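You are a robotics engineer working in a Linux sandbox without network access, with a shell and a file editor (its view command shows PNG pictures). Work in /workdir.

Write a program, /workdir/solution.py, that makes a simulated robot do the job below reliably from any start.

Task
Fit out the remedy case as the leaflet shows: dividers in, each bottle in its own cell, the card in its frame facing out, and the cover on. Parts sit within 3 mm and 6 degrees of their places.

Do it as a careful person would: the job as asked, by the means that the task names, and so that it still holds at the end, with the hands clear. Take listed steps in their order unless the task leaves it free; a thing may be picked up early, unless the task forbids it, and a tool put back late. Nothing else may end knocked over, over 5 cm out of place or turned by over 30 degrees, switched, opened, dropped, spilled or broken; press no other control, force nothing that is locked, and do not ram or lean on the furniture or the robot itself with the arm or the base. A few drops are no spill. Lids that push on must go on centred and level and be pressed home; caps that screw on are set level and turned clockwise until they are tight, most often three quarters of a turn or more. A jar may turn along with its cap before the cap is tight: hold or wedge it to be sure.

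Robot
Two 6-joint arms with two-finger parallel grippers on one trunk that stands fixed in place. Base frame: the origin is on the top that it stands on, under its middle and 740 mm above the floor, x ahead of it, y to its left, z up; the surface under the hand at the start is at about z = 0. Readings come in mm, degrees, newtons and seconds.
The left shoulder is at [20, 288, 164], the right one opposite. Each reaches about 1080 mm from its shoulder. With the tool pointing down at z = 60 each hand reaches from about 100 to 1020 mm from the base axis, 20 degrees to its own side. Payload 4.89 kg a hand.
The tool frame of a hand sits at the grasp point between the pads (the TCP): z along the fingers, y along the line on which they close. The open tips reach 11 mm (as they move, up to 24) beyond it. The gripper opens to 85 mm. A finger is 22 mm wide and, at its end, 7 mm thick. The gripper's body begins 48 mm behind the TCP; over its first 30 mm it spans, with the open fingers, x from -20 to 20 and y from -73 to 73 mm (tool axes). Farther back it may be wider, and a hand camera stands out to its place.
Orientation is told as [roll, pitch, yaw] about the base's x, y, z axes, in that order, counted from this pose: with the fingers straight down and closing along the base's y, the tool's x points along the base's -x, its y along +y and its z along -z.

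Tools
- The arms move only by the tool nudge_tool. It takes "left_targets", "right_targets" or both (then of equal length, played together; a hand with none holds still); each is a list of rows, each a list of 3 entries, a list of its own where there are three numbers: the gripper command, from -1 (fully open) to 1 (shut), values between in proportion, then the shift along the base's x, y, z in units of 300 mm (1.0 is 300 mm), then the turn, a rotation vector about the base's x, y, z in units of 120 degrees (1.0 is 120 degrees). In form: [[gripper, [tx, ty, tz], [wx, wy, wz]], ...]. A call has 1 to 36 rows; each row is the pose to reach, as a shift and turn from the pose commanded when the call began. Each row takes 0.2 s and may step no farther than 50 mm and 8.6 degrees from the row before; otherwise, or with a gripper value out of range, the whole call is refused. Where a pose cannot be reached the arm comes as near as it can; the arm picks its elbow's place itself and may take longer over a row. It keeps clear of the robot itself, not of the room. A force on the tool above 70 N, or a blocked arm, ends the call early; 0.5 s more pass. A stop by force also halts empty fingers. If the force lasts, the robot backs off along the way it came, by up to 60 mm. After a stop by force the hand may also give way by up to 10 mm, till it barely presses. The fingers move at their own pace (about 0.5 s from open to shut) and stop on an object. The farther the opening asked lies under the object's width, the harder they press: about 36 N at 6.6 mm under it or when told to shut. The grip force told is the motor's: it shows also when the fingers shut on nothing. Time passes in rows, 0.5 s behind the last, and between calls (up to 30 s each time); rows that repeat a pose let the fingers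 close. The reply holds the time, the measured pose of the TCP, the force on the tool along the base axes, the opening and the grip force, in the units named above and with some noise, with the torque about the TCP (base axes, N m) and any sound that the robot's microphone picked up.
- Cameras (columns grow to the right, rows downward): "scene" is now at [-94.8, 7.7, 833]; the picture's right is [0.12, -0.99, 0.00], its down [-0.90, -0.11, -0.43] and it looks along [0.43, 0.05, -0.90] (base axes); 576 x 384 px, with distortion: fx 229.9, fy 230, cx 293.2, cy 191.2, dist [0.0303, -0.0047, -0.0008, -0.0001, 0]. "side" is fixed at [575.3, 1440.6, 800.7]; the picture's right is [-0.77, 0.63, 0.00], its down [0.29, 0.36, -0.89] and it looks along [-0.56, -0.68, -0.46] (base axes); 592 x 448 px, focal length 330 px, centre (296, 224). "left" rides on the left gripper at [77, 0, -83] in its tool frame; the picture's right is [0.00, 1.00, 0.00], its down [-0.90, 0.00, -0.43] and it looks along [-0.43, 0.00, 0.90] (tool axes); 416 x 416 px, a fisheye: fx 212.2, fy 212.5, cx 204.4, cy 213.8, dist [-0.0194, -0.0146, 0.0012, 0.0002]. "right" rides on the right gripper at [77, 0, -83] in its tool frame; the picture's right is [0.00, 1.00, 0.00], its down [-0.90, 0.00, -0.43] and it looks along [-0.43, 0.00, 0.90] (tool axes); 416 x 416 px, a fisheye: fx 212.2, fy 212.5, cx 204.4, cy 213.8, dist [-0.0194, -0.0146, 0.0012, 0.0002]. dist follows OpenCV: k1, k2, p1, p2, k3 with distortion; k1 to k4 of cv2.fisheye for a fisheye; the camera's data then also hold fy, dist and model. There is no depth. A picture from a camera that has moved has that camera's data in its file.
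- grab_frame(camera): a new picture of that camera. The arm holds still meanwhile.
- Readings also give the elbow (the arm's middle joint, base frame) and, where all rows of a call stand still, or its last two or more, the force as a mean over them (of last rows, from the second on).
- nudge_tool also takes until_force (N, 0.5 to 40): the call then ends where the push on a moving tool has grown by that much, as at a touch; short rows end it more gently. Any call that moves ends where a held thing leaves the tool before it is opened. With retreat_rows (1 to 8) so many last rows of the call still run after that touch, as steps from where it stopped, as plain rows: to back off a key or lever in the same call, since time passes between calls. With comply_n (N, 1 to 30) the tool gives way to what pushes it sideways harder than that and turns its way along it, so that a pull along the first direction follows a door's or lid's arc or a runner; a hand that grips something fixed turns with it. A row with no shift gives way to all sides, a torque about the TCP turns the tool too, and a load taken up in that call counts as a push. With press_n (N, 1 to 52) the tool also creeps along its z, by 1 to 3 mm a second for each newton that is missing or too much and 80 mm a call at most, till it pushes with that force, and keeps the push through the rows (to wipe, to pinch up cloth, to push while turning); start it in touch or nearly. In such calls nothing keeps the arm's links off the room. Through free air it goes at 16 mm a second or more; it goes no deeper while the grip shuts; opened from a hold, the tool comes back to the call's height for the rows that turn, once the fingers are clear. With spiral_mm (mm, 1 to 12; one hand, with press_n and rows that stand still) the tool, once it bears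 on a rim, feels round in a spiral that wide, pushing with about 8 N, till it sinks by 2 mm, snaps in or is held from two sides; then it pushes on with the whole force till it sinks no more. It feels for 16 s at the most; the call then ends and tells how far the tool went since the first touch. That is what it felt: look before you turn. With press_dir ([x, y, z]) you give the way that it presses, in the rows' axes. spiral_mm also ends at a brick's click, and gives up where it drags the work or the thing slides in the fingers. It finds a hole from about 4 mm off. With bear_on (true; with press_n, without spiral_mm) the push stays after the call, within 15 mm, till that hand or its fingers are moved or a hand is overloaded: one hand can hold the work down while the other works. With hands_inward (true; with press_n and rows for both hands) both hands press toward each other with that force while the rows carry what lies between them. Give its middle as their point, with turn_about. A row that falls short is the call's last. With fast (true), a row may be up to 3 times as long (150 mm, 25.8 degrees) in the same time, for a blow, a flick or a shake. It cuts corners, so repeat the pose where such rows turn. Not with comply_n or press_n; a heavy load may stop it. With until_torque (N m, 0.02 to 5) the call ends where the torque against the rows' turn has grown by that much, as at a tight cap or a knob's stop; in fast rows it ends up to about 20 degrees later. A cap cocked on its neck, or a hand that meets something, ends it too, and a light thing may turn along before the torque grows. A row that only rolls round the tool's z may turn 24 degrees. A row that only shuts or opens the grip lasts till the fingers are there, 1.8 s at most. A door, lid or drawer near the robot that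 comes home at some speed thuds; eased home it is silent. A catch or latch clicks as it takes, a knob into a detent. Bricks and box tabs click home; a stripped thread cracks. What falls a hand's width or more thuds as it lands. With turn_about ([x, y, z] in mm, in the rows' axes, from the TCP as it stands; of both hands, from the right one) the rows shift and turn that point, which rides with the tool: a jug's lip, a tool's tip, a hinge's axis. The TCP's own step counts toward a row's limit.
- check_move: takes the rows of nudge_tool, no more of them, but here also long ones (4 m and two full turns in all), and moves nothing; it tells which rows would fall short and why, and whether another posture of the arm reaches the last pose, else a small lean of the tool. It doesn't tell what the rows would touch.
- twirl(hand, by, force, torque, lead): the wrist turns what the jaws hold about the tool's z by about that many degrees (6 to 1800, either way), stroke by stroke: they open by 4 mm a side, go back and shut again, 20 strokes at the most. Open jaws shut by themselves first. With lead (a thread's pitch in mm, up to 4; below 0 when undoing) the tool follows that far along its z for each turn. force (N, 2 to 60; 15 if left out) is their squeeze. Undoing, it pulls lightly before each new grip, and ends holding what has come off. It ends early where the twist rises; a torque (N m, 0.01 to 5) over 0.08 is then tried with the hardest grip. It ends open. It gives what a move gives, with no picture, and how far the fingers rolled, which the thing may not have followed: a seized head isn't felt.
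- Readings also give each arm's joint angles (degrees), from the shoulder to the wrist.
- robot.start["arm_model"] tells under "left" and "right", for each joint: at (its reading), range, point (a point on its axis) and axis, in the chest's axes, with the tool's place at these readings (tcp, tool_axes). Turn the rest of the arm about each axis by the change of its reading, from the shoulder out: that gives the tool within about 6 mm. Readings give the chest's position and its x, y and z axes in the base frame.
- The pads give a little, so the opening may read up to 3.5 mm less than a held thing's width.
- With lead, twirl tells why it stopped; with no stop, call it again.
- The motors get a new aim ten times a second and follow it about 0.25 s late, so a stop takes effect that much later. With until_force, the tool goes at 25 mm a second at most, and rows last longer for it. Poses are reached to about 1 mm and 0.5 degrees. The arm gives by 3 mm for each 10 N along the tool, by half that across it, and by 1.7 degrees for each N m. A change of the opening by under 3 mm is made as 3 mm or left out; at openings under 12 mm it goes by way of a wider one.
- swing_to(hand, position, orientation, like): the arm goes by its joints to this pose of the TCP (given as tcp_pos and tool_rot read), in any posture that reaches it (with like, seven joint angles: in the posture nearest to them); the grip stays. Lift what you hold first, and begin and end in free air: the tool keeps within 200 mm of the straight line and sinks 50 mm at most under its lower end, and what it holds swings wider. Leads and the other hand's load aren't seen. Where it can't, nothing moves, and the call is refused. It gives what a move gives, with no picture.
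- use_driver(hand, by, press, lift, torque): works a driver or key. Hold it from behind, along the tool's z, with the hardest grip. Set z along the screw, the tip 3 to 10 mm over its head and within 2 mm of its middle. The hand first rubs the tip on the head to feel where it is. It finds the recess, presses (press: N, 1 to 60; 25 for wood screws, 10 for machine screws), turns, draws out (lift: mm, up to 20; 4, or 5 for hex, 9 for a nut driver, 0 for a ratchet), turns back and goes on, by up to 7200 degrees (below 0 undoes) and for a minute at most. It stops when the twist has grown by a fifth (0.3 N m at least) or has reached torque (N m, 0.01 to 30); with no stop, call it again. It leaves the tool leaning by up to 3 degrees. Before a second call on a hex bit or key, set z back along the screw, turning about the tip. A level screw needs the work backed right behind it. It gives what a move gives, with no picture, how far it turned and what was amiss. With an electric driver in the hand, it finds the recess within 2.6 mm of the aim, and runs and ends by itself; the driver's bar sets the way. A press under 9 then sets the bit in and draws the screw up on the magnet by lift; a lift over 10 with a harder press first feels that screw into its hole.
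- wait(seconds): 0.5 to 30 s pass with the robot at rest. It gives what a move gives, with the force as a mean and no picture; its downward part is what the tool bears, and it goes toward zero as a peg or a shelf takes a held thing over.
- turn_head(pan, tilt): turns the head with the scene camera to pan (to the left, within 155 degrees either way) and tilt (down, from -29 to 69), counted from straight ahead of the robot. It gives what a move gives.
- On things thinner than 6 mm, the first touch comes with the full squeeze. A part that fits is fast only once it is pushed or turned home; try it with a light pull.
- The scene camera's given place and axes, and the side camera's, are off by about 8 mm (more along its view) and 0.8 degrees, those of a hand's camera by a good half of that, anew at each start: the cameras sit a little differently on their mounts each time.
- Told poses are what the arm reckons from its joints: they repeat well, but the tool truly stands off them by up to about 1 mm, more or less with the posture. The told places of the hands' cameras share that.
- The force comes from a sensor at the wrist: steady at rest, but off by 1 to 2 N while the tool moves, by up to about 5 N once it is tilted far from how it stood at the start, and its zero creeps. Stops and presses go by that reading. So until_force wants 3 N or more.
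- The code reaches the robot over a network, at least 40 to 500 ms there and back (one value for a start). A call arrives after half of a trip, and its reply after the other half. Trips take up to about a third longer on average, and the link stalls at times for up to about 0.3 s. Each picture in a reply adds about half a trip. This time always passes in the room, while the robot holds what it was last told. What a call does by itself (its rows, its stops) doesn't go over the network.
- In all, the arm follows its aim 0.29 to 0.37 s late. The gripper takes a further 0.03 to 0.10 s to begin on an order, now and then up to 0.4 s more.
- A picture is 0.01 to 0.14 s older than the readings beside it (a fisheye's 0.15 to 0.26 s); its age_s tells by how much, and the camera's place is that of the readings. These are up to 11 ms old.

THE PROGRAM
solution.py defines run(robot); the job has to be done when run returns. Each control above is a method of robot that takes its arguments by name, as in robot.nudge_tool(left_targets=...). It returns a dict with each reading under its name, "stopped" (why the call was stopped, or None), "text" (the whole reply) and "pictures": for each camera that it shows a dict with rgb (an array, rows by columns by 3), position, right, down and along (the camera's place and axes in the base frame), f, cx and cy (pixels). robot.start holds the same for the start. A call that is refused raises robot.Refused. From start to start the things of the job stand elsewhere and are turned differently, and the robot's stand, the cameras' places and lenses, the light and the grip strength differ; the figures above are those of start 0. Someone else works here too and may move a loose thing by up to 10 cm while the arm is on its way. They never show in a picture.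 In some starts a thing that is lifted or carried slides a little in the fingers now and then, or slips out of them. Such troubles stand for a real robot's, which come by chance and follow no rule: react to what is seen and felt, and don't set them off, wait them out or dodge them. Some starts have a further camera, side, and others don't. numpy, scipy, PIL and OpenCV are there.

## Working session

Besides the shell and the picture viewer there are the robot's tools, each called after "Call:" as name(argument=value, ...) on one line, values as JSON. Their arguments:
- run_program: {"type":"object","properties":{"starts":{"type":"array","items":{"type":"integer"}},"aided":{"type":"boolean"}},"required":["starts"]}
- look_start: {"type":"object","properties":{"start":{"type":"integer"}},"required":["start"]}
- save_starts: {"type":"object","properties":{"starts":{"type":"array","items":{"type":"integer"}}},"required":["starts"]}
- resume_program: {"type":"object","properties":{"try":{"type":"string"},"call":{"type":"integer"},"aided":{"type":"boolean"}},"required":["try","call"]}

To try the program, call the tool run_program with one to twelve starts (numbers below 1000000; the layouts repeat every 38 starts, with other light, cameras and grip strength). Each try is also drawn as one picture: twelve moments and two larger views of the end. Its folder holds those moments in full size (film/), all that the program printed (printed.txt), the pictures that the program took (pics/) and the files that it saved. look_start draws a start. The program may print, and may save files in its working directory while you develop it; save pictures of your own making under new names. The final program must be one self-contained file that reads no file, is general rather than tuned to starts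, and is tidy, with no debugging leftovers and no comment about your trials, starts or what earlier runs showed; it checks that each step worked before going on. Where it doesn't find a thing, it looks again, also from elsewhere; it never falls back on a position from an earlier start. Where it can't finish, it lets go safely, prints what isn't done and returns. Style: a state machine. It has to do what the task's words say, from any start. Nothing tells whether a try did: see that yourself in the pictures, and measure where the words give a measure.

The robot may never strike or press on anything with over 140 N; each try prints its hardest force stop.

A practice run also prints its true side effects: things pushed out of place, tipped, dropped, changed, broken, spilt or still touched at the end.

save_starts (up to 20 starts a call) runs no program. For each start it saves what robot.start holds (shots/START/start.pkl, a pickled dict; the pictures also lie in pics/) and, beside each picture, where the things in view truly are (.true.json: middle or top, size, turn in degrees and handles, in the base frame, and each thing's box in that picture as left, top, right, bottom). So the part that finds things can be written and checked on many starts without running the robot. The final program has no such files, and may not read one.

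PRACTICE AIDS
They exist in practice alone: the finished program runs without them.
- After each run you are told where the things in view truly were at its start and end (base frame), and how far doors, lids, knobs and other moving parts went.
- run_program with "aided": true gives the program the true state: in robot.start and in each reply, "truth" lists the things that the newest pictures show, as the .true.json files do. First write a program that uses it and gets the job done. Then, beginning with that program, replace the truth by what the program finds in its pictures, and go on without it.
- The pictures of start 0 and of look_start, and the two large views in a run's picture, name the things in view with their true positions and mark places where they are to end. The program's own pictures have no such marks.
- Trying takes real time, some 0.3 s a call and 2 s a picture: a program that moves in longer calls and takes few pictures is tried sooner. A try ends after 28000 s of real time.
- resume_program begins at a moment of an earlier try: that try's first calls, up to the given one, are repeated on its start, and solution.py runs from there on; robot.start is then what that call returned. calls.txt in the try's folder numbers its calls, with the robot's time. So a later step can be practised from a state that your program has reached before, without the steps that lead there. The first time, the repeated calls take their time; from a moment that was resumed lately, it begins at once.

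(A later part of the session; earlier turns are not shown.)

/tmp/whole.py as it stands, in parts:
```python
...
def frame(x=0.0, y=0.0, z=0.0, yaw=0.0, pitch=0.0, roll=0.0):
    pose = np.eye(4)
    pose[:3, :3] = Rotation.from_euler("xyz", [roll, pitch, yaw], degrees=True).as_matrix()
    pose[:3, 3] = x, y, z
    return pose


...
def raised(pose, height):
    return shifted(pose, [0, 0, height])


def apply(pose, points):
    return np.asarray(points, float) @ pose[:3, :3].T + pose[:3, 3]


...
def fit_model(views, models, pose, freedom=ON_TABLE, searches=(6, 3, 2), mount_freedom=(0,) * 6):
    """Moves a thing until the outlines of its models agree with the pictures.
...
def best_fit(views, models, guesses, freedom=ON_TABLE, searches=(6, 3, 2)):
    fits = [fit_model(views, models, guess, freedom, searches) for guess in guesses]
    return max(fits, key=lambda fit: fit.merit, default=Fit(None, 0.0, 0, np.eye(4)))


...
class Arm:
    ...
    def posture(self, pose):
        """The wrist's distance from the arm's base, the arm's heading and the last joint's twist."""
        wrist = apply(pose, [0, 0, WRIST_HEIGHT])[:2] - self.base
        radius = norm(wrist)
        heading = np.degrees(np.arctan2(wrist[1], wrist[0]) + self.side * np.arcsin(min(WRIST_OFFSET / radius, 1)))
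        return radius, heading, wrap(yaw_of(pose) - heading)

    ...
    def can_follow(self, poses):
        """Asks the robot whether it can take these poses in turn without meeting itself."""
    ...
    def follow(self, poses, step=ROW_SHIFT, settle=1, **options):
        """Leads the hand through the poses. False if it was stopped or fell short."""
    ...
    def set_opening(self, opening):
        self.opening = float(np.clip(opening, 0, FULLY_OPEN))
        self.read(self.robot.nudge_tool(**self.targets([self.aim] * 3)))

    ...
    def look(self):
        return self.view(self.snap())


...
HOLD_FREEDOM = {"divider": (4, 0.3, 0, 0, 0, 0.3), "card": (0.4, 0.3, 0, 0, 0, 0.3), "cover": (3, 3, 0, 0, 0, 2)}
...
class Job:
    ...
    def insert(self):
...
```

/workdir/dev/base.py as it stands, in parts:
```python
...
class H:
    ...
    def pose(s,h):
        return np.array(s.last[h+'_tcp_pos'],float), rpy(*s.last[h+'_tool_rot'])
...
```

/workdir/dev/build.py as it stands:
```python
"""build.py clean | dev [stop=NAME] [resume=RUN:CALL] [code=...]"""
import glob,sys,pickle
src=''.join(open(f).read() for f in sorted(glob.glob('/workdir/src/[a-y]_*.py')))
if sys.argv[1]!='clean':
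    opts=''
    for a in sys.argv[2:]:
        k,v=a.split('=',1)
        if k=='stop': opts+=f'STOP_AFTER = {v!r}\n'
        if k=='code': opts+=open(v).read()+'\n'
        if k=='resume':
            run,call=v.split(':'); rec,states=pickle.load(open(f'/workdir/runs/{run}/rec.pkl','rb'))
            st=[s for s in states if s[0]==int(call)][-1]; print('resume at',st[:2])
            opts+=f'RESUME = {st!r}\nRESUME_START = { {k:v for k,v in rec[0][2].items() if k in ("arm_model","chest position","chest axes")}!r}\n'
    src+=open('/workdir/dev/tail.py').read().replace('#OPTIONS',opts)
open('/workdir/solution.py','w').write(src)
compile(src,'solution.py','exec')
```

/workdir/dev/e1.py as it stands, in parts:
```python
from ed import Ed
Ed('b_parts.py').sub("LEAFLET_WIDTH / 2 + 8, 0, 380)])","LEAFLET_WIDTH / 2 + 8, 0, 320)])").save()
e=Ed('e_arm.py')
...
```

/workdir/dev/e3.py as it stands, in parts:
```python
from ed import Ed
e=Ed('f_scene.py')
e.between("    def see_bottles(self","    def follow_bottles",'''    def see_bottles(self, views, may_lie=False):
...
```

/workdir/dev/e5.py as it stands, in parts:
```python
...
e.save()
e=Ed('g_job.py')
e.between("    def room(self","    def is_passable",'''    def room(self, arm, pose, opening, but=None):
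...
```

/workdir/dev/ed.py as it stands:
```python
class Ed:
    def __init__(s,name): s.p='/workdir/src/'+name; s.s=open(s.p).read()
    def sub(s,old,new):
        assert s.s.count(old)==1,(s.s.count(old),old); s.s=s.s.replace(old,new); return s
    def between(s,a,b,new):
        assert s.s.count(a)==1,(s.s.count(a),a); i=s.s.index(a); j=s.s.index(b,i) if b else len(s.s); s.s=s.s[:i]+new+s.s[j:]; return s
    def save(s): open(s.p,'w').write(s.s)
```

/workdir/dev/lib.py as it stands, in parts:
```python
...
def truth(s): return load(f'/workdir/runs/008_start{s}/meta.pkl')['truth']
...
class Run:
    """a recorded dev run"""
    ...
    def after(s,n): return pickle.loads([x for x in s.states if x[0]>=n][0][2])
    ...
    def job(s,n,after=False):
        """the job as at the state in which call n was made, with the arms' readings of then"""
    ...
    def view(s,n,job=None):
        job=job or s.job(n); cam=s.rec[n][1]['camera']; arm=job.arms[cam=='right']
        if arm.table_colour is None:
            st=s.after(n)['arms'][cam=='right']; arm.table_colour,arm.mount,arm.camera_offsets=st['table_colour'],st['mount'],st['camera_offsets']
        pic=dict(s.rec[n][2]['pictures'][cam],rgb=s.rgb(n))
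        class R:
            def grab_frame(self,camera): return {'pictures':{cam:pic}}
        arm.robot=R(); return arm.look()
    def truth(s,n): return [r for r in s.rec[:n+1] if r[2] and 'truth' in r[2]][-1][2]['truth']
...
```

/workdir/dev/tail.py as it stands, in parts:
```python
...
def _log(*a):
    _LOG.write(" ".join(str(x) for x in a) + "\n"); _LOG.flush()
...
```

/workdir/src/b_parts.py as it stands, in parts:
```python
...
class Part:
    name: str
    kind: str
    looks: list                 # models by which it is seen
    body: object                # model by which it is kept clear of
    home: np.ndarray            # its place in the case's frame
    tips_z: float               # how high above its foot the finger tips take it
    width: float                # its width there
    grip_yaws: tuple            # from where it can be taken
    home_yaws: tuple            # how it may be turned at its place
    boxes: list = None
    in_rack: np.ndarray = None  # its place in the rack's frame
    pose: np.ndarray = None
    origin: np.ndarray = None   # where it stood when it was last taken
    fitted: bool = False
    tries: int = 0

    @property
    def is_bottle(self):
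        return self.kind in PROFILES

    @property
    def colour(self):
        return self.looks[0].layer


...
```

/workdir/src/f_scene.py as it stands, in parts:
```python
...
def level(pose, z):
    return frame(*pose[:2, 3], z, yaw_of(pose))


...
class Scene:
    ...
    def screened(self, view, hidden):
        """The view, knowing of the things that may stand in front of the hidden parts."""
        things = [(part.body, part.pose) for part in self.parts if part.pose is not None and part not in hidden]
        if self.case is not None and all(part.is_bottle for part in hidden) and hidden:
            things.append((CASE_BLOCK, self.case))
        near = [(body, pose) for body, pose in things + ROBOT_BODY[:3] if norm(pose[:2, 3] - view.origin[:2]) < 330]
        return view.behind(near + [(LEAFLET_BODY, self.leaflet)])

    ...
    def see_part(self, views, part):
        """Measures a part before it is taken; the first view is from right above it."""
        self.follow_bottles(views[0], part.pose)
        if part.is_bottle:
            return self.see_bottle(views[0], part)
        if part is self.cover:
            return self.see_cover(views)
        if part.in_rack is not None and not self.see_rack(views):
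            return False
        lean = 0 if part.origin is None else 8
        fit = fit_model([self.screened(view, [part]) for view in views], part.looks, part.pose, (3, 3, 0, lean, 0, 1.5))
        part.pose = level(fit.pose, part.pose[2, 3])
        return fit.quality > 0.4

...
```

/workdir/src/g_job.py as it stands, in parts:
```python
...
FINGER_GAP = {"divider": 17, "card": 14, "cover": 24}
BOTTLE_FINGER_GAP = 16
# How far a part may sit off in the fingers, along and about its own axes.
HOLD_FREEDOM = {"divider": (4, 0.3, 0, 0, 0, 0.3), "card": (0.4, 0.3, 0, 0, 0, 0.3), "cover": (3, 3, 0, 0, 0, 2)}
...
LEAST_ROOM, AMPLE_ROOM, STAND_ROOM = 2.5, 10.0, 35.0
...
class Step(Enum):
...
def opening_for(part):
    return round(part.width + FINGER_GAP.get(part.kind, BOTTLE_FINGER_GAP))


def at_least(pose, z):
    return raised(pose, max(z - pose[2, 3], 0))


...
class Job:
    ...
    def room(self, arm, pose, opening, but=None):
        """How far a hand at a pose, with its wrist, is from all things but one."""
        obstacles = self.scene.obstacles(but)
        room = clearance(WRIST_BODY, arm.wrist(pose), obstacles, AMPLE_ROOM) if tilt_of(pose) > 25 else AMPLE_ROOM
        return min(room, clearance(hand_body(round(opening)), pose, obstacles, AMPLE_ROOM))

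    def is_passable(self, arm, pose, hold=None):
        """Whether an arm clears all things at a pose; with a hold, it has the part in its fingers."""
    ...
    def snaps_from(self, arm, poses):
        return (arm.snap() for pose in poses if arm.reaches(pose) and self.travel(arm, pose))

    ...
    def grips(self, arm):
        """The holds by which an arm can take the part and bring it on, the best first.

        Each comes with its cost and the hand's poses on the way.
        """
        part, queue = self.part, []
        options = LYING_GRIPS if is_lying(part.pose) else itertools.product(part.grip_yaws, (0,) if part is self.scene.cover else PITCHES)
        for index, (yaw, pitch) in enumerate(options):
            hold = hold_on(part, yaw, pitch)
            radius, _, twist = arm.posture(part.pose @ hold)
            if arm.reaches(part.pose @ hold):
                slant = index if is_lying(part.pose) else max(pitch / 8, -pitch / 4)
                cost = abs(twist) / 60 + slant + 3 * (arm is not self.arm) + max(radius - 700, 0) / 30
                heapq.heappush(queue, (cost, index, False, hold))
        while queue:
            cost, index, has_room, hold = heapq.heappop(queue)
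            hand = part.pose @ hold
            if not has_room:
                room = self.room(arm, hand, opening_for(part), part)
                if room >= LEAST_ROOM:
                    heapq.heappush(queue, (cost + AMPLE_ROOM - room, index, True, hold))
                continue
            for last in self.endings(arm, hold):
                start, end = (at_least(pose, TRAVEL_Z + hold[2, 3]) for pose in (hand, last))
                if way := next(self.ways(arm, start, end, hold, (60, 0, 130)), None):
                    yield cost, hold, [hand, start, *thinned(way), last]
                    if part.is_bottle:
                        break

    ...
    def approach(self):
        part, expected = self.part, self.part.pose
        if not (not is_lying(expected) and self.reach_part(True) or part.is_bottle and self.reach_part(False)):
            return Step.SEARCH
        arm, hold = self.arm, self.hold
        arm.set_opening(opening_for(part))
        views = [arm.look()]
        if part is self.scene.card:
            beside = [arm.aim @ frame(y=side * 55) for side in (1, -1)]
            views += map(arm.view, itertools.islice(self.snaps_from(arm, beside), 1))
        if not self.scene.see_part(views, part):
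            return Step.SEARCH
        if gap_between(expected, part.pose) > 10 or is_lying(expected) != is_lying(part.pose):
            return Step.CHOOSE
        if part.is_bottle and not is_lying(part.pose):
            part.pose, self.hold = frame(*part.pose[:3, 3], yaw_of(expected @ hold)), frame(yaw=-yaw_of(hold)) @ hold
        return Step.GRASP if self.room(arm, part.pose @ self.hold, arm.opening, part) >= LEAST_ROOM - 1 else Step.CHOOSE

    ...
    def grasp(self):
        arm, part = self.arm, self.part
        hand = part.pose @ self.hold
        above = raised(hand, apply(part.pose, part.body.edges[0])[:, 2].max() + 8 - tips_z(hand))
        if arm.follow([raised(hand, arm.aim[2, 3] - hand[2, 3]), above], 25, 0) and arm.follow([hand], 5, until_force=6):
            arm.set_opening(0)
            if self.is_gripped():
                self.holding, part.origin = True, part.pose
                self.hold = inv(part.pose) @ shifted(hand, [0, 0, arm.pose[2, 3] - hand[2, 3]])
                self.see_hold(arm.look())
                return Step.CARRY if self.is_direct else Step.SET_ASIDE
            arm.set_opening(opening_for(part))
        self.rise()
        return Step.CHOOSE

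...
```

```bash
cd /workdir; cat > dev/t41.py <<'E'
import sys; sys.path.insert(0,'/workdir/dev')
from lib import *
bad=tot=0
for s in (36,14,30,1,3,5,22,34):
    r=Run(f'024_start{s}')
    for st,nx in zip(r.states,r.states[1:]):
        if st[1] not in('insert',): continue
        ns=[k for k in range(st[0]+1,nx[0]+1) if r.rec[k][0]=='grab_frame']
        if not ns: continue
        n=ns[0]; job=r.job(n); part=job.part; hold=r.after(n)['job']['hold']; hand=job.arm.pose
        v=r.view(n,job); pose=hand@inv(hold)
        t=min((t for t in r.truth(n) if 'divider' in t['name']),key=lambda t:norm(t['centre']-apply(pose,[0,0,16])))
        out=[]
        for off in (0,9,-9):
            fits=[fit_model([v],part.looks,pose@frame(off+a),HOLD_FREEDOM['divider'],(3,2)) for a in (0,-4,4,-8,8,-12,12)]
            f=max(fits,key=lambda f:f.merit); e=apply(inv(f.pose),t['centre'])[0]
            out.append('%.1f (q %.2f)'%(e,f.quality)); tot+=1; bad+=abs(e)>2
        print(s,n,part.name,'now %.1f'%apply(inv(pose),t['centre'])[0],out,[round(f.quality,2) for f in fits])
print(bad,tot)
E
python3 dev/t41.py
```

```text
36 109 long divider 1 now -0.2 ['-0.2 (q 0.82)', '-0.2 (q 0.82)', '-0.2 (q 0.82)'] [0.76, 0.75, 0.77, 0.74, 0.82, 0.74, 0.75]
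36 180 long divider 2 now -0.0 ['-0.0 (q 0.86)', '-0.0 (q 0.85)', '0.0 (q 0.85)'] [0.78, 0.78, 0.82, 0.76, 0.85, 0.79, 0.76]
36 251 short divider 1 now 1.5 ['1.5 (q 0.96)', '1.5 (q 0.96)', '1.5 (q 0.96)'] [0.93, 0.93, 0.93, 0.93, 0.96, 0.92, 0.91]
36 322 short divider 2 now 1.1 ['1.1 (q 0.92)', '1.1 (q 0.92)', '1.1 (q 0.92)'] [0.9, 0.9, 0.9, 0.89, 0.92, 0.89, 0.89]
36 392 short divider 3 now -9.4 ['1.4 (q 0.93)', '-6.8 (q 0.85)', '1.4 (q 0.93)'] [0.93, 0.87, 0.87, 0.84, 0.82, 0.83, 0.8]
36 404 short divider 3 now -10.5 ['0.6 (q 0.92)', '-7.5 (q 0.84)', '0.6 (q 0.93)'] [0.83, 0.93, 0.82, 0.84, 0.83, 0.85, 0.84]
36 416 short divider 3 now -9.4 ['1.4 (q 0.90)', '-6.0 (q 0.83)', '1.4 (q 0.90)'] [0.9, 0.88, 0.85, 0.81, 0.8, 0.8, 0.82]
36 428 short divider 3 now -8.5 ['2.0 (q 0.88)', '-6.1 (q 0.86)', '1.7 (q 0.93)'] [0.93, 0.87, 0.89, 0.86, 0.84, 0.86, 0.82]
36 440 short divider 3 now -8.9 ['1.4 (q 0.90)', '-5.3 (q 0.86)', '1.2 (q 0.89)'] [0.89, 0.89, 0.85, 0.88, 0.83, 0.82, 0.81]
36 452 short divider 3 now -8.9 ['1.9 (q 0.91)', '-14.6 (q 0.87)', '1.8 (q 0.91)'] [0.91, 0.85, 0.88, 0.88, 0.85, 0.84, 0.84]
36 464 short divider 3 now -8.8 ['1.4 (q 0.91)', '-6.1 (q 0.87)', '1.4 (q 0.91)'] [0.91, 0.91, 0.87, 0.9, 0.85, 0.84, 0.8]
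36 476 short divider 3 now -8.9 ['0.8 (q 0.91)', '-5.9 (q 0.85)', '0.8 (q 0.91)'] [0.91, 0.87, 0.88, 0.83, 0.84, 0.83, 0.82]
36 488 short divider 3 now -9.6 ['0.6 (q 0.89)', '-15.3 (q 0.84)', '0.6 (q 0.90)'] [0.9, 0.88, 0.85, 0.85, 0.83, 0.82, 0.81]
36 500 short divider 3 now -10.1 ['1.3 (q 0.89)', '-14.0 (q 0.83)', '1.3 (q 0.89)'] [0.89, 0.89, 0.85, 0.88, 0.8, 0.8, 0.83]
14 108 long divider 1 now -1.1 ['0.9 (q 0.83)', '0.9 (q 0.82)', '0.3 (q 0.81)'] [0.77, 0.76, 0.78, 0.75, 0.81, 0.75, 0.75]
14 176 long divider 2 now -0.4 ['3.6 (q 0.84)', '1.4 (q 0.82)', '3.6 (q 0.84)'] [0.79, 0.8, 0.84, 0.81, 0.83, 0.79, 0.8]
14 249 short divider 1 now -0.1 ['-0.1 (q 0.81)', '-0.1 (q 0.79)', '-0.1 (q 0.81)'] [0.7, 0.68, 0.73, 0.64, 0.81, 0.63, 0.76]
14 321 short divider 2 now 0.1 ['0.1 (q 0.77)', '0.1 (q 0.77)', '0.1 (q 0.77)'] [0.69, 0.67, 0.71, 0.65, 0.77, 0.62, 0.73]
30 108 long divider 1 now -0.6 ['-0.6 (q 0.86)', '-0.7 (q 0.85)', '-0.6 (q 0.87)'] [0.73, 0.77, 0.76, 0.81, 0.87, 0.82, 0.77]
30 176 long divider 2 now -0.7 ['-0.7 (q 0.84)', '-0.7 (q 0.85)', '-0.2 (q 0.80)'] [0.72, 0.77, 0.74, 0.75, 0.8, 0.78, 0.79]
30 244 short divider 1 now 0.4 ['0.4 (q 0.85)', '0.4 (q 0.85)', '0.5 (q 0.84)'] [0.81, 0.81, 0.8, 0.8, 0.84, 0.79, 0.81]
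30 322 short divider 2 now 0.6 ['0.6 (q 0.94)', '0.6 (q 0.94)', '0.6 (q 0.94)'] [0.93, 0.93, 0.93, 0.92, 0.94, 0.92, 0.93]
1 108 long divider 1 now -0.1 ['2.0 (q 0.71)', '2.0 (q 0.72)', '2.0 (q 0.69)'] [0.69, 0.67, 0.69, 0.66, 0.69, 0.67, 0.69]
1 176 long divider 2 now -0.6 ['-0.7 (q 0.71)', '1.5 (q 0.73)', '1.5 (q 0.73)'] [0.68, 0.67, 0.73, 0.64, 0.72, 0.67, 0.7]
1 244 short divider 1 now -0.1 ['-0.1 (q 0.70)', '-0.1 (q 0.71)', '-0.1 (q 0.71)'] [0.69, 0.65, 0.66, 0.67, 0.71, 0.65, 0.7]
1 312 short divider 2 now 0.2 ['0.2 (q 0.71)', '0.2 (q 0.71)', '0.2 (q 0.72)'] [0.63, 0.65, 0.69, 0.67, 0.72, 0.62, 0.68]
1 380 short divider 3 now 0.2 ['-2.5 (q 0.73)', '0.2 (q 0.75)', '-2.5 (q 0.73)'] [0.68, 0.67, 0.7, 0.65, 0.72, 0.63, 0.73]
3 116 long divider 1 now -0.1 ['-0.0 (q 0.81)', '-0.1 (q 0.82)', '1.7 (q 0.80)'] [0.71, 0.72, 0.71, 0.76, 0.8, 0.77, 0.79]
3 223 long divider 2 now -0.4 ['-0.4 (q 0.85)', '-0.4 (q 0.86)', '0.6 (q 0.83)'] [0.73, 0.77, 0.74, 0.77, 0.83, 0.77, 0.81]
3 291 short divider 1 now -0.2 ['-0.2 (q 0.86)', '-0.2 (q 0.86)', '-0.2 (q 0.86)'] [0.78, 0.78, 0.79, 0.77, 0.86, 0.76, 0.8]
3 359 short divider 2 now 0.4 ['0.4 (q 0.83)', '0.4 (q 0.83)', '0.4 (q 0.83)'] [0.8, 0.79, 0.81, 0.79, 0.83, 0.79, 0.82]
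3 434 short divider 3 now 0.6 ['0.6 (q 0.95)', '0.6 (q 0.95)', '0.6 (q 0.95)'] [0.94, 0.78, 0.95, 0.78, 0.95, 0.77, 0.89]
5 109 long divider 1 now -0.6 ['-0.7 (q 0.83)', '-1.8 (q 0.87)', '-1.9 (q 0.86)'] [0.73, 0.7, 0.76, 0.7, 0.83, 0.67, 0.86]
5 177 long divider 2 now 0.3 ['0.3 (q 0.85)', '0.1 (q 0.84)', '0.3 (q 0.86)'] [0.74, 0.76, 0.75, 0.74, 0.86, 0.68, 0.8]
5 245 short divider 1 now -0.4 ['-0.4 (q 0.99)', '-0.4 (q 0.99)', '-0.4 (q 0.99)'] [0.9, 0.87, 0.92, 0.84, 0.99, 0.81, 0.96]
5 317 short divider 2 now 1.0 ['1.0 (q 0.96)', '1.0 (q 0.96)', '1.0 (q 0.95)'] [0.89, 0.74, 0.94, 0.75, 0.95, 0.69, 0.86]
5 387 short divider 3 now 0.7 ['0.7 (q 0.97)', '0.6 (q 0.97)', '0.7 (q 0.96)'] [0.92, 0.79, 0.92, 0.76, 0.96, 0.76, 0.91]
22 106 long divider 1 now -2.4 ['-14.7 (q 0.61)', '-18.1 (q 0.64)', '-4.7 (q 0.60)'] [0.48, 0.56, 0.52, 0.57, 0.59, 0.57, 0.6]
22 176 long divider 2 now -2.0 ['-3.9 (q 0.55)', '-2.0 (q 0.54)', '-3.8 (q 0.56)'] [0.46, 0.46, 0.53, 0.46, 0.53, 0.45, 0.56]
22 249 short divider 1 now 0.3 ['3.9 (q 0.67)', '-9.8 (q 0.68)', '0.3 (q 0.66)'] [0.65, 0.65, 0.64, 0.66, 0.66, 0.64, 0.63]
22 323 short divider 2 now -0.1 ['-0.1 (q 0.72)', '-0.1 (q 0.70)', '-0.1 (q 0.69)'] [0.62, 0.63, 0.66, 0.63, 0.69, 0.64, 0.68]
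22 395 short divider 3 now -0.4 ['-0.3 (q 0.65)', '-0.3 (q 0.66)', '-0.3 (q 0.68)'] [0.59, 0.64, 0.68, 0.61, 0.68, 0.56, 0.57]
34 109 long divider 1 now -1.7 ['-1.7 (q 0.84)', '-1.7 (q 0.84)', '0.1 (q 0.81)'] [0.75, 0.71, 0.76, 0.7, 0.81, 0.68, 0.76]
34 177 long divider 2 now -0.4 ['-0.4 (q 0.82)', '-0.4 (q 0.82)', '0.1 (q 0.87)'] [0.74, 0.72, 0.78, 0.68, 0.87, 0.69, 0.78]
34 251 short divider 1 now -0.8 ['-0.8 (q 0.93)', '-0.8 (q 0.93)', '-0.8 (q 0.93)'] [0.83, 0.83, 0.89, 0.75, 0.93, 0.77, 0.87]
34 325 short divider 2 now 1.1 ['1.1 (q 0.95)', '1.1 (q 0.95)', '1.1 (q 0.95)'] [0.91, 0.9, 0.92, 0.92, 0.95, 0.9, 0.88]
34 397 short divider 3 now 0.5 ['0.5 (q 0.92)', '0.5 (q 0.92)', '0.5 (q 0.92)'] [0.85, 0.85, 0.88, 0.86, 0.92, 0.88, 0.86]
24 141
```

```bash
cd /workdir; cat > /tmp/e.py <<'E'
import sys; sys.path.insert(0,'/workdir/dev')
from ed import Ed
e=Ed('b_parts.py')
e.sub('''    @property
    def colour(self):''','''    @property
    def may_lean(self):
        """Whether it is a flat part that has come back into the rack, where it may stand askew."""
        return self.in_rack is not None and self.origin is not None

    @property
    def colour(self):''').save()
e=Ed('f_scene.py')
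e.between('        lean = 0 if part.origin is None else 8','        part.pose = level(fit.pose','''        guesses, freedom = [part.pose], (3, 3, 0, 0, 0, 1.5)
        if part.may_lean:
            guesses = [part.pose @ frame(along, roll=lean) for along in (0, -10, 10) for lean in (0, -25, 25)]
            freedom = (3, 2, 2, 8, 0, 1.5)
        fit = best_fit([self.screened(view, [part]) for view in views], part.looks, guesses, freedom)
''').save()
e=Ed('g_job.py')
e.sub('BOTTLE_FINGER_GAP = 16\n','BOTTLE_FINGER_GAP, LEAN_FINGER_GAP = 16, 17\n')
e.sub('''def at_least(pose, z):''','''def opening_to_take(part):
    return opening_for(part) + LEAN_FINGER_GAP * part.may_lean


def at_least(pose, z):''')
e.sub('room = self.room(arm, hand, opening_for(part), part)\n                if room >= LEAST_ROOM:','room = self.room(arm, hand, opening_to_take(part), part)\n                if room >= LEAST_ROOM:')
e.sub('''        arm.set_opening(opening_for(part))
        views = [arm.look()]
        if part is self.scene.card:
            beside = [arm.aim @ frame(y=side * 55) for side in (1, -1)]
            views += map(arm.view, itertools.islice(self.snaps_from(arm, beside), 1))
''','''        arm.set_opening(opening_to_take(part))
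        views = [arm.look()]
        if part is self.scene.card or part.may_lean:
            views += map(arm.view, self.snaps_from(arm, [arm.aim @ frame(y=side * 55) for side in (1, -1)]))
''')
e.save()
E
python3 /tmp/e.py; grep -n "opening_for" src/g_job.py
```

```text
45:def opening_for(part):
50:    return opening_for(part) + LEAN_FINGER_GAP * part.may_lean
241:                room = self.room(arm, hand, opening_for(part) - 4, part)
258:            return arm.reaches(hand) and self.room(arm, hand, opening_for(part), part) >= AMPLE_ROOM
353:            arm.set_opening(opening_for(part))
519:        arm.set_opening(opening_for(part) - 4)
551:        self.arm.set_opening(opening_for(self.part))
```

```bash
cd /workdir; cat > /tmp/e.py <<'E'
import sys; sys.path.insert(0,'/workdir/dev')
from ed import Ed
e=Ed('g_job.py')
e.sub('''                return Step.CARRY if self.is_direct else Step.SET_ASIDE
            arm.set_opening(opening_for(part))''','''                return Step.CARRY if self.is_direct else Step.SET_ASIDE
            arm.set_opening(opening_to_take(part))''').save()
E
python3 /tmp/e.py
cat > dev/drop4.py <<'E'
# test hook: lets some parts fall, to practise the recovery
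_DROP = {"short divider 3": 105, "yellow dropper bottle": 80, "red spray bottle": 80, "green pill bottle": 80}
_lift = Job.lift
def _dropping_lift(self, extra=0):
    h = _DROP.pop(self.part.name, None)
    if h is None: return _lift(self, extra)
    arm = self.arm
    arm.follow([raised(arm.aim, h)], 15)
    if self.part.is_bottle:
        a = 25 if self.part.kind == "pill" else 42
        for pose in (arm.aim @ frame(pitch=s * a) for s in ((1, -1) if arm.posture(arm.aim)[0] > 500 else (-1, 1))):
            if self.is_passable(arm, pose, self.hold) and arm.can_follow([pose]): arm.follow([pose]); break
    arm.set_opening(self.part.width + 16 if self.part.is_bottle else 10); arm.follow([raised(arm.aim, 60)]); arm.set_opening(0)
    _log("     DROPPED", self.part.name, [(t["centre"], t["tilt"]) for t in arm.robot.grab_frame(camera=arm.name)["truth"] if t["tilt"] > 2])
Job.lift = _dropping_lift
E
python3 dev/build.py dev code=dev/drop4.py
```

```text
(no output)
```

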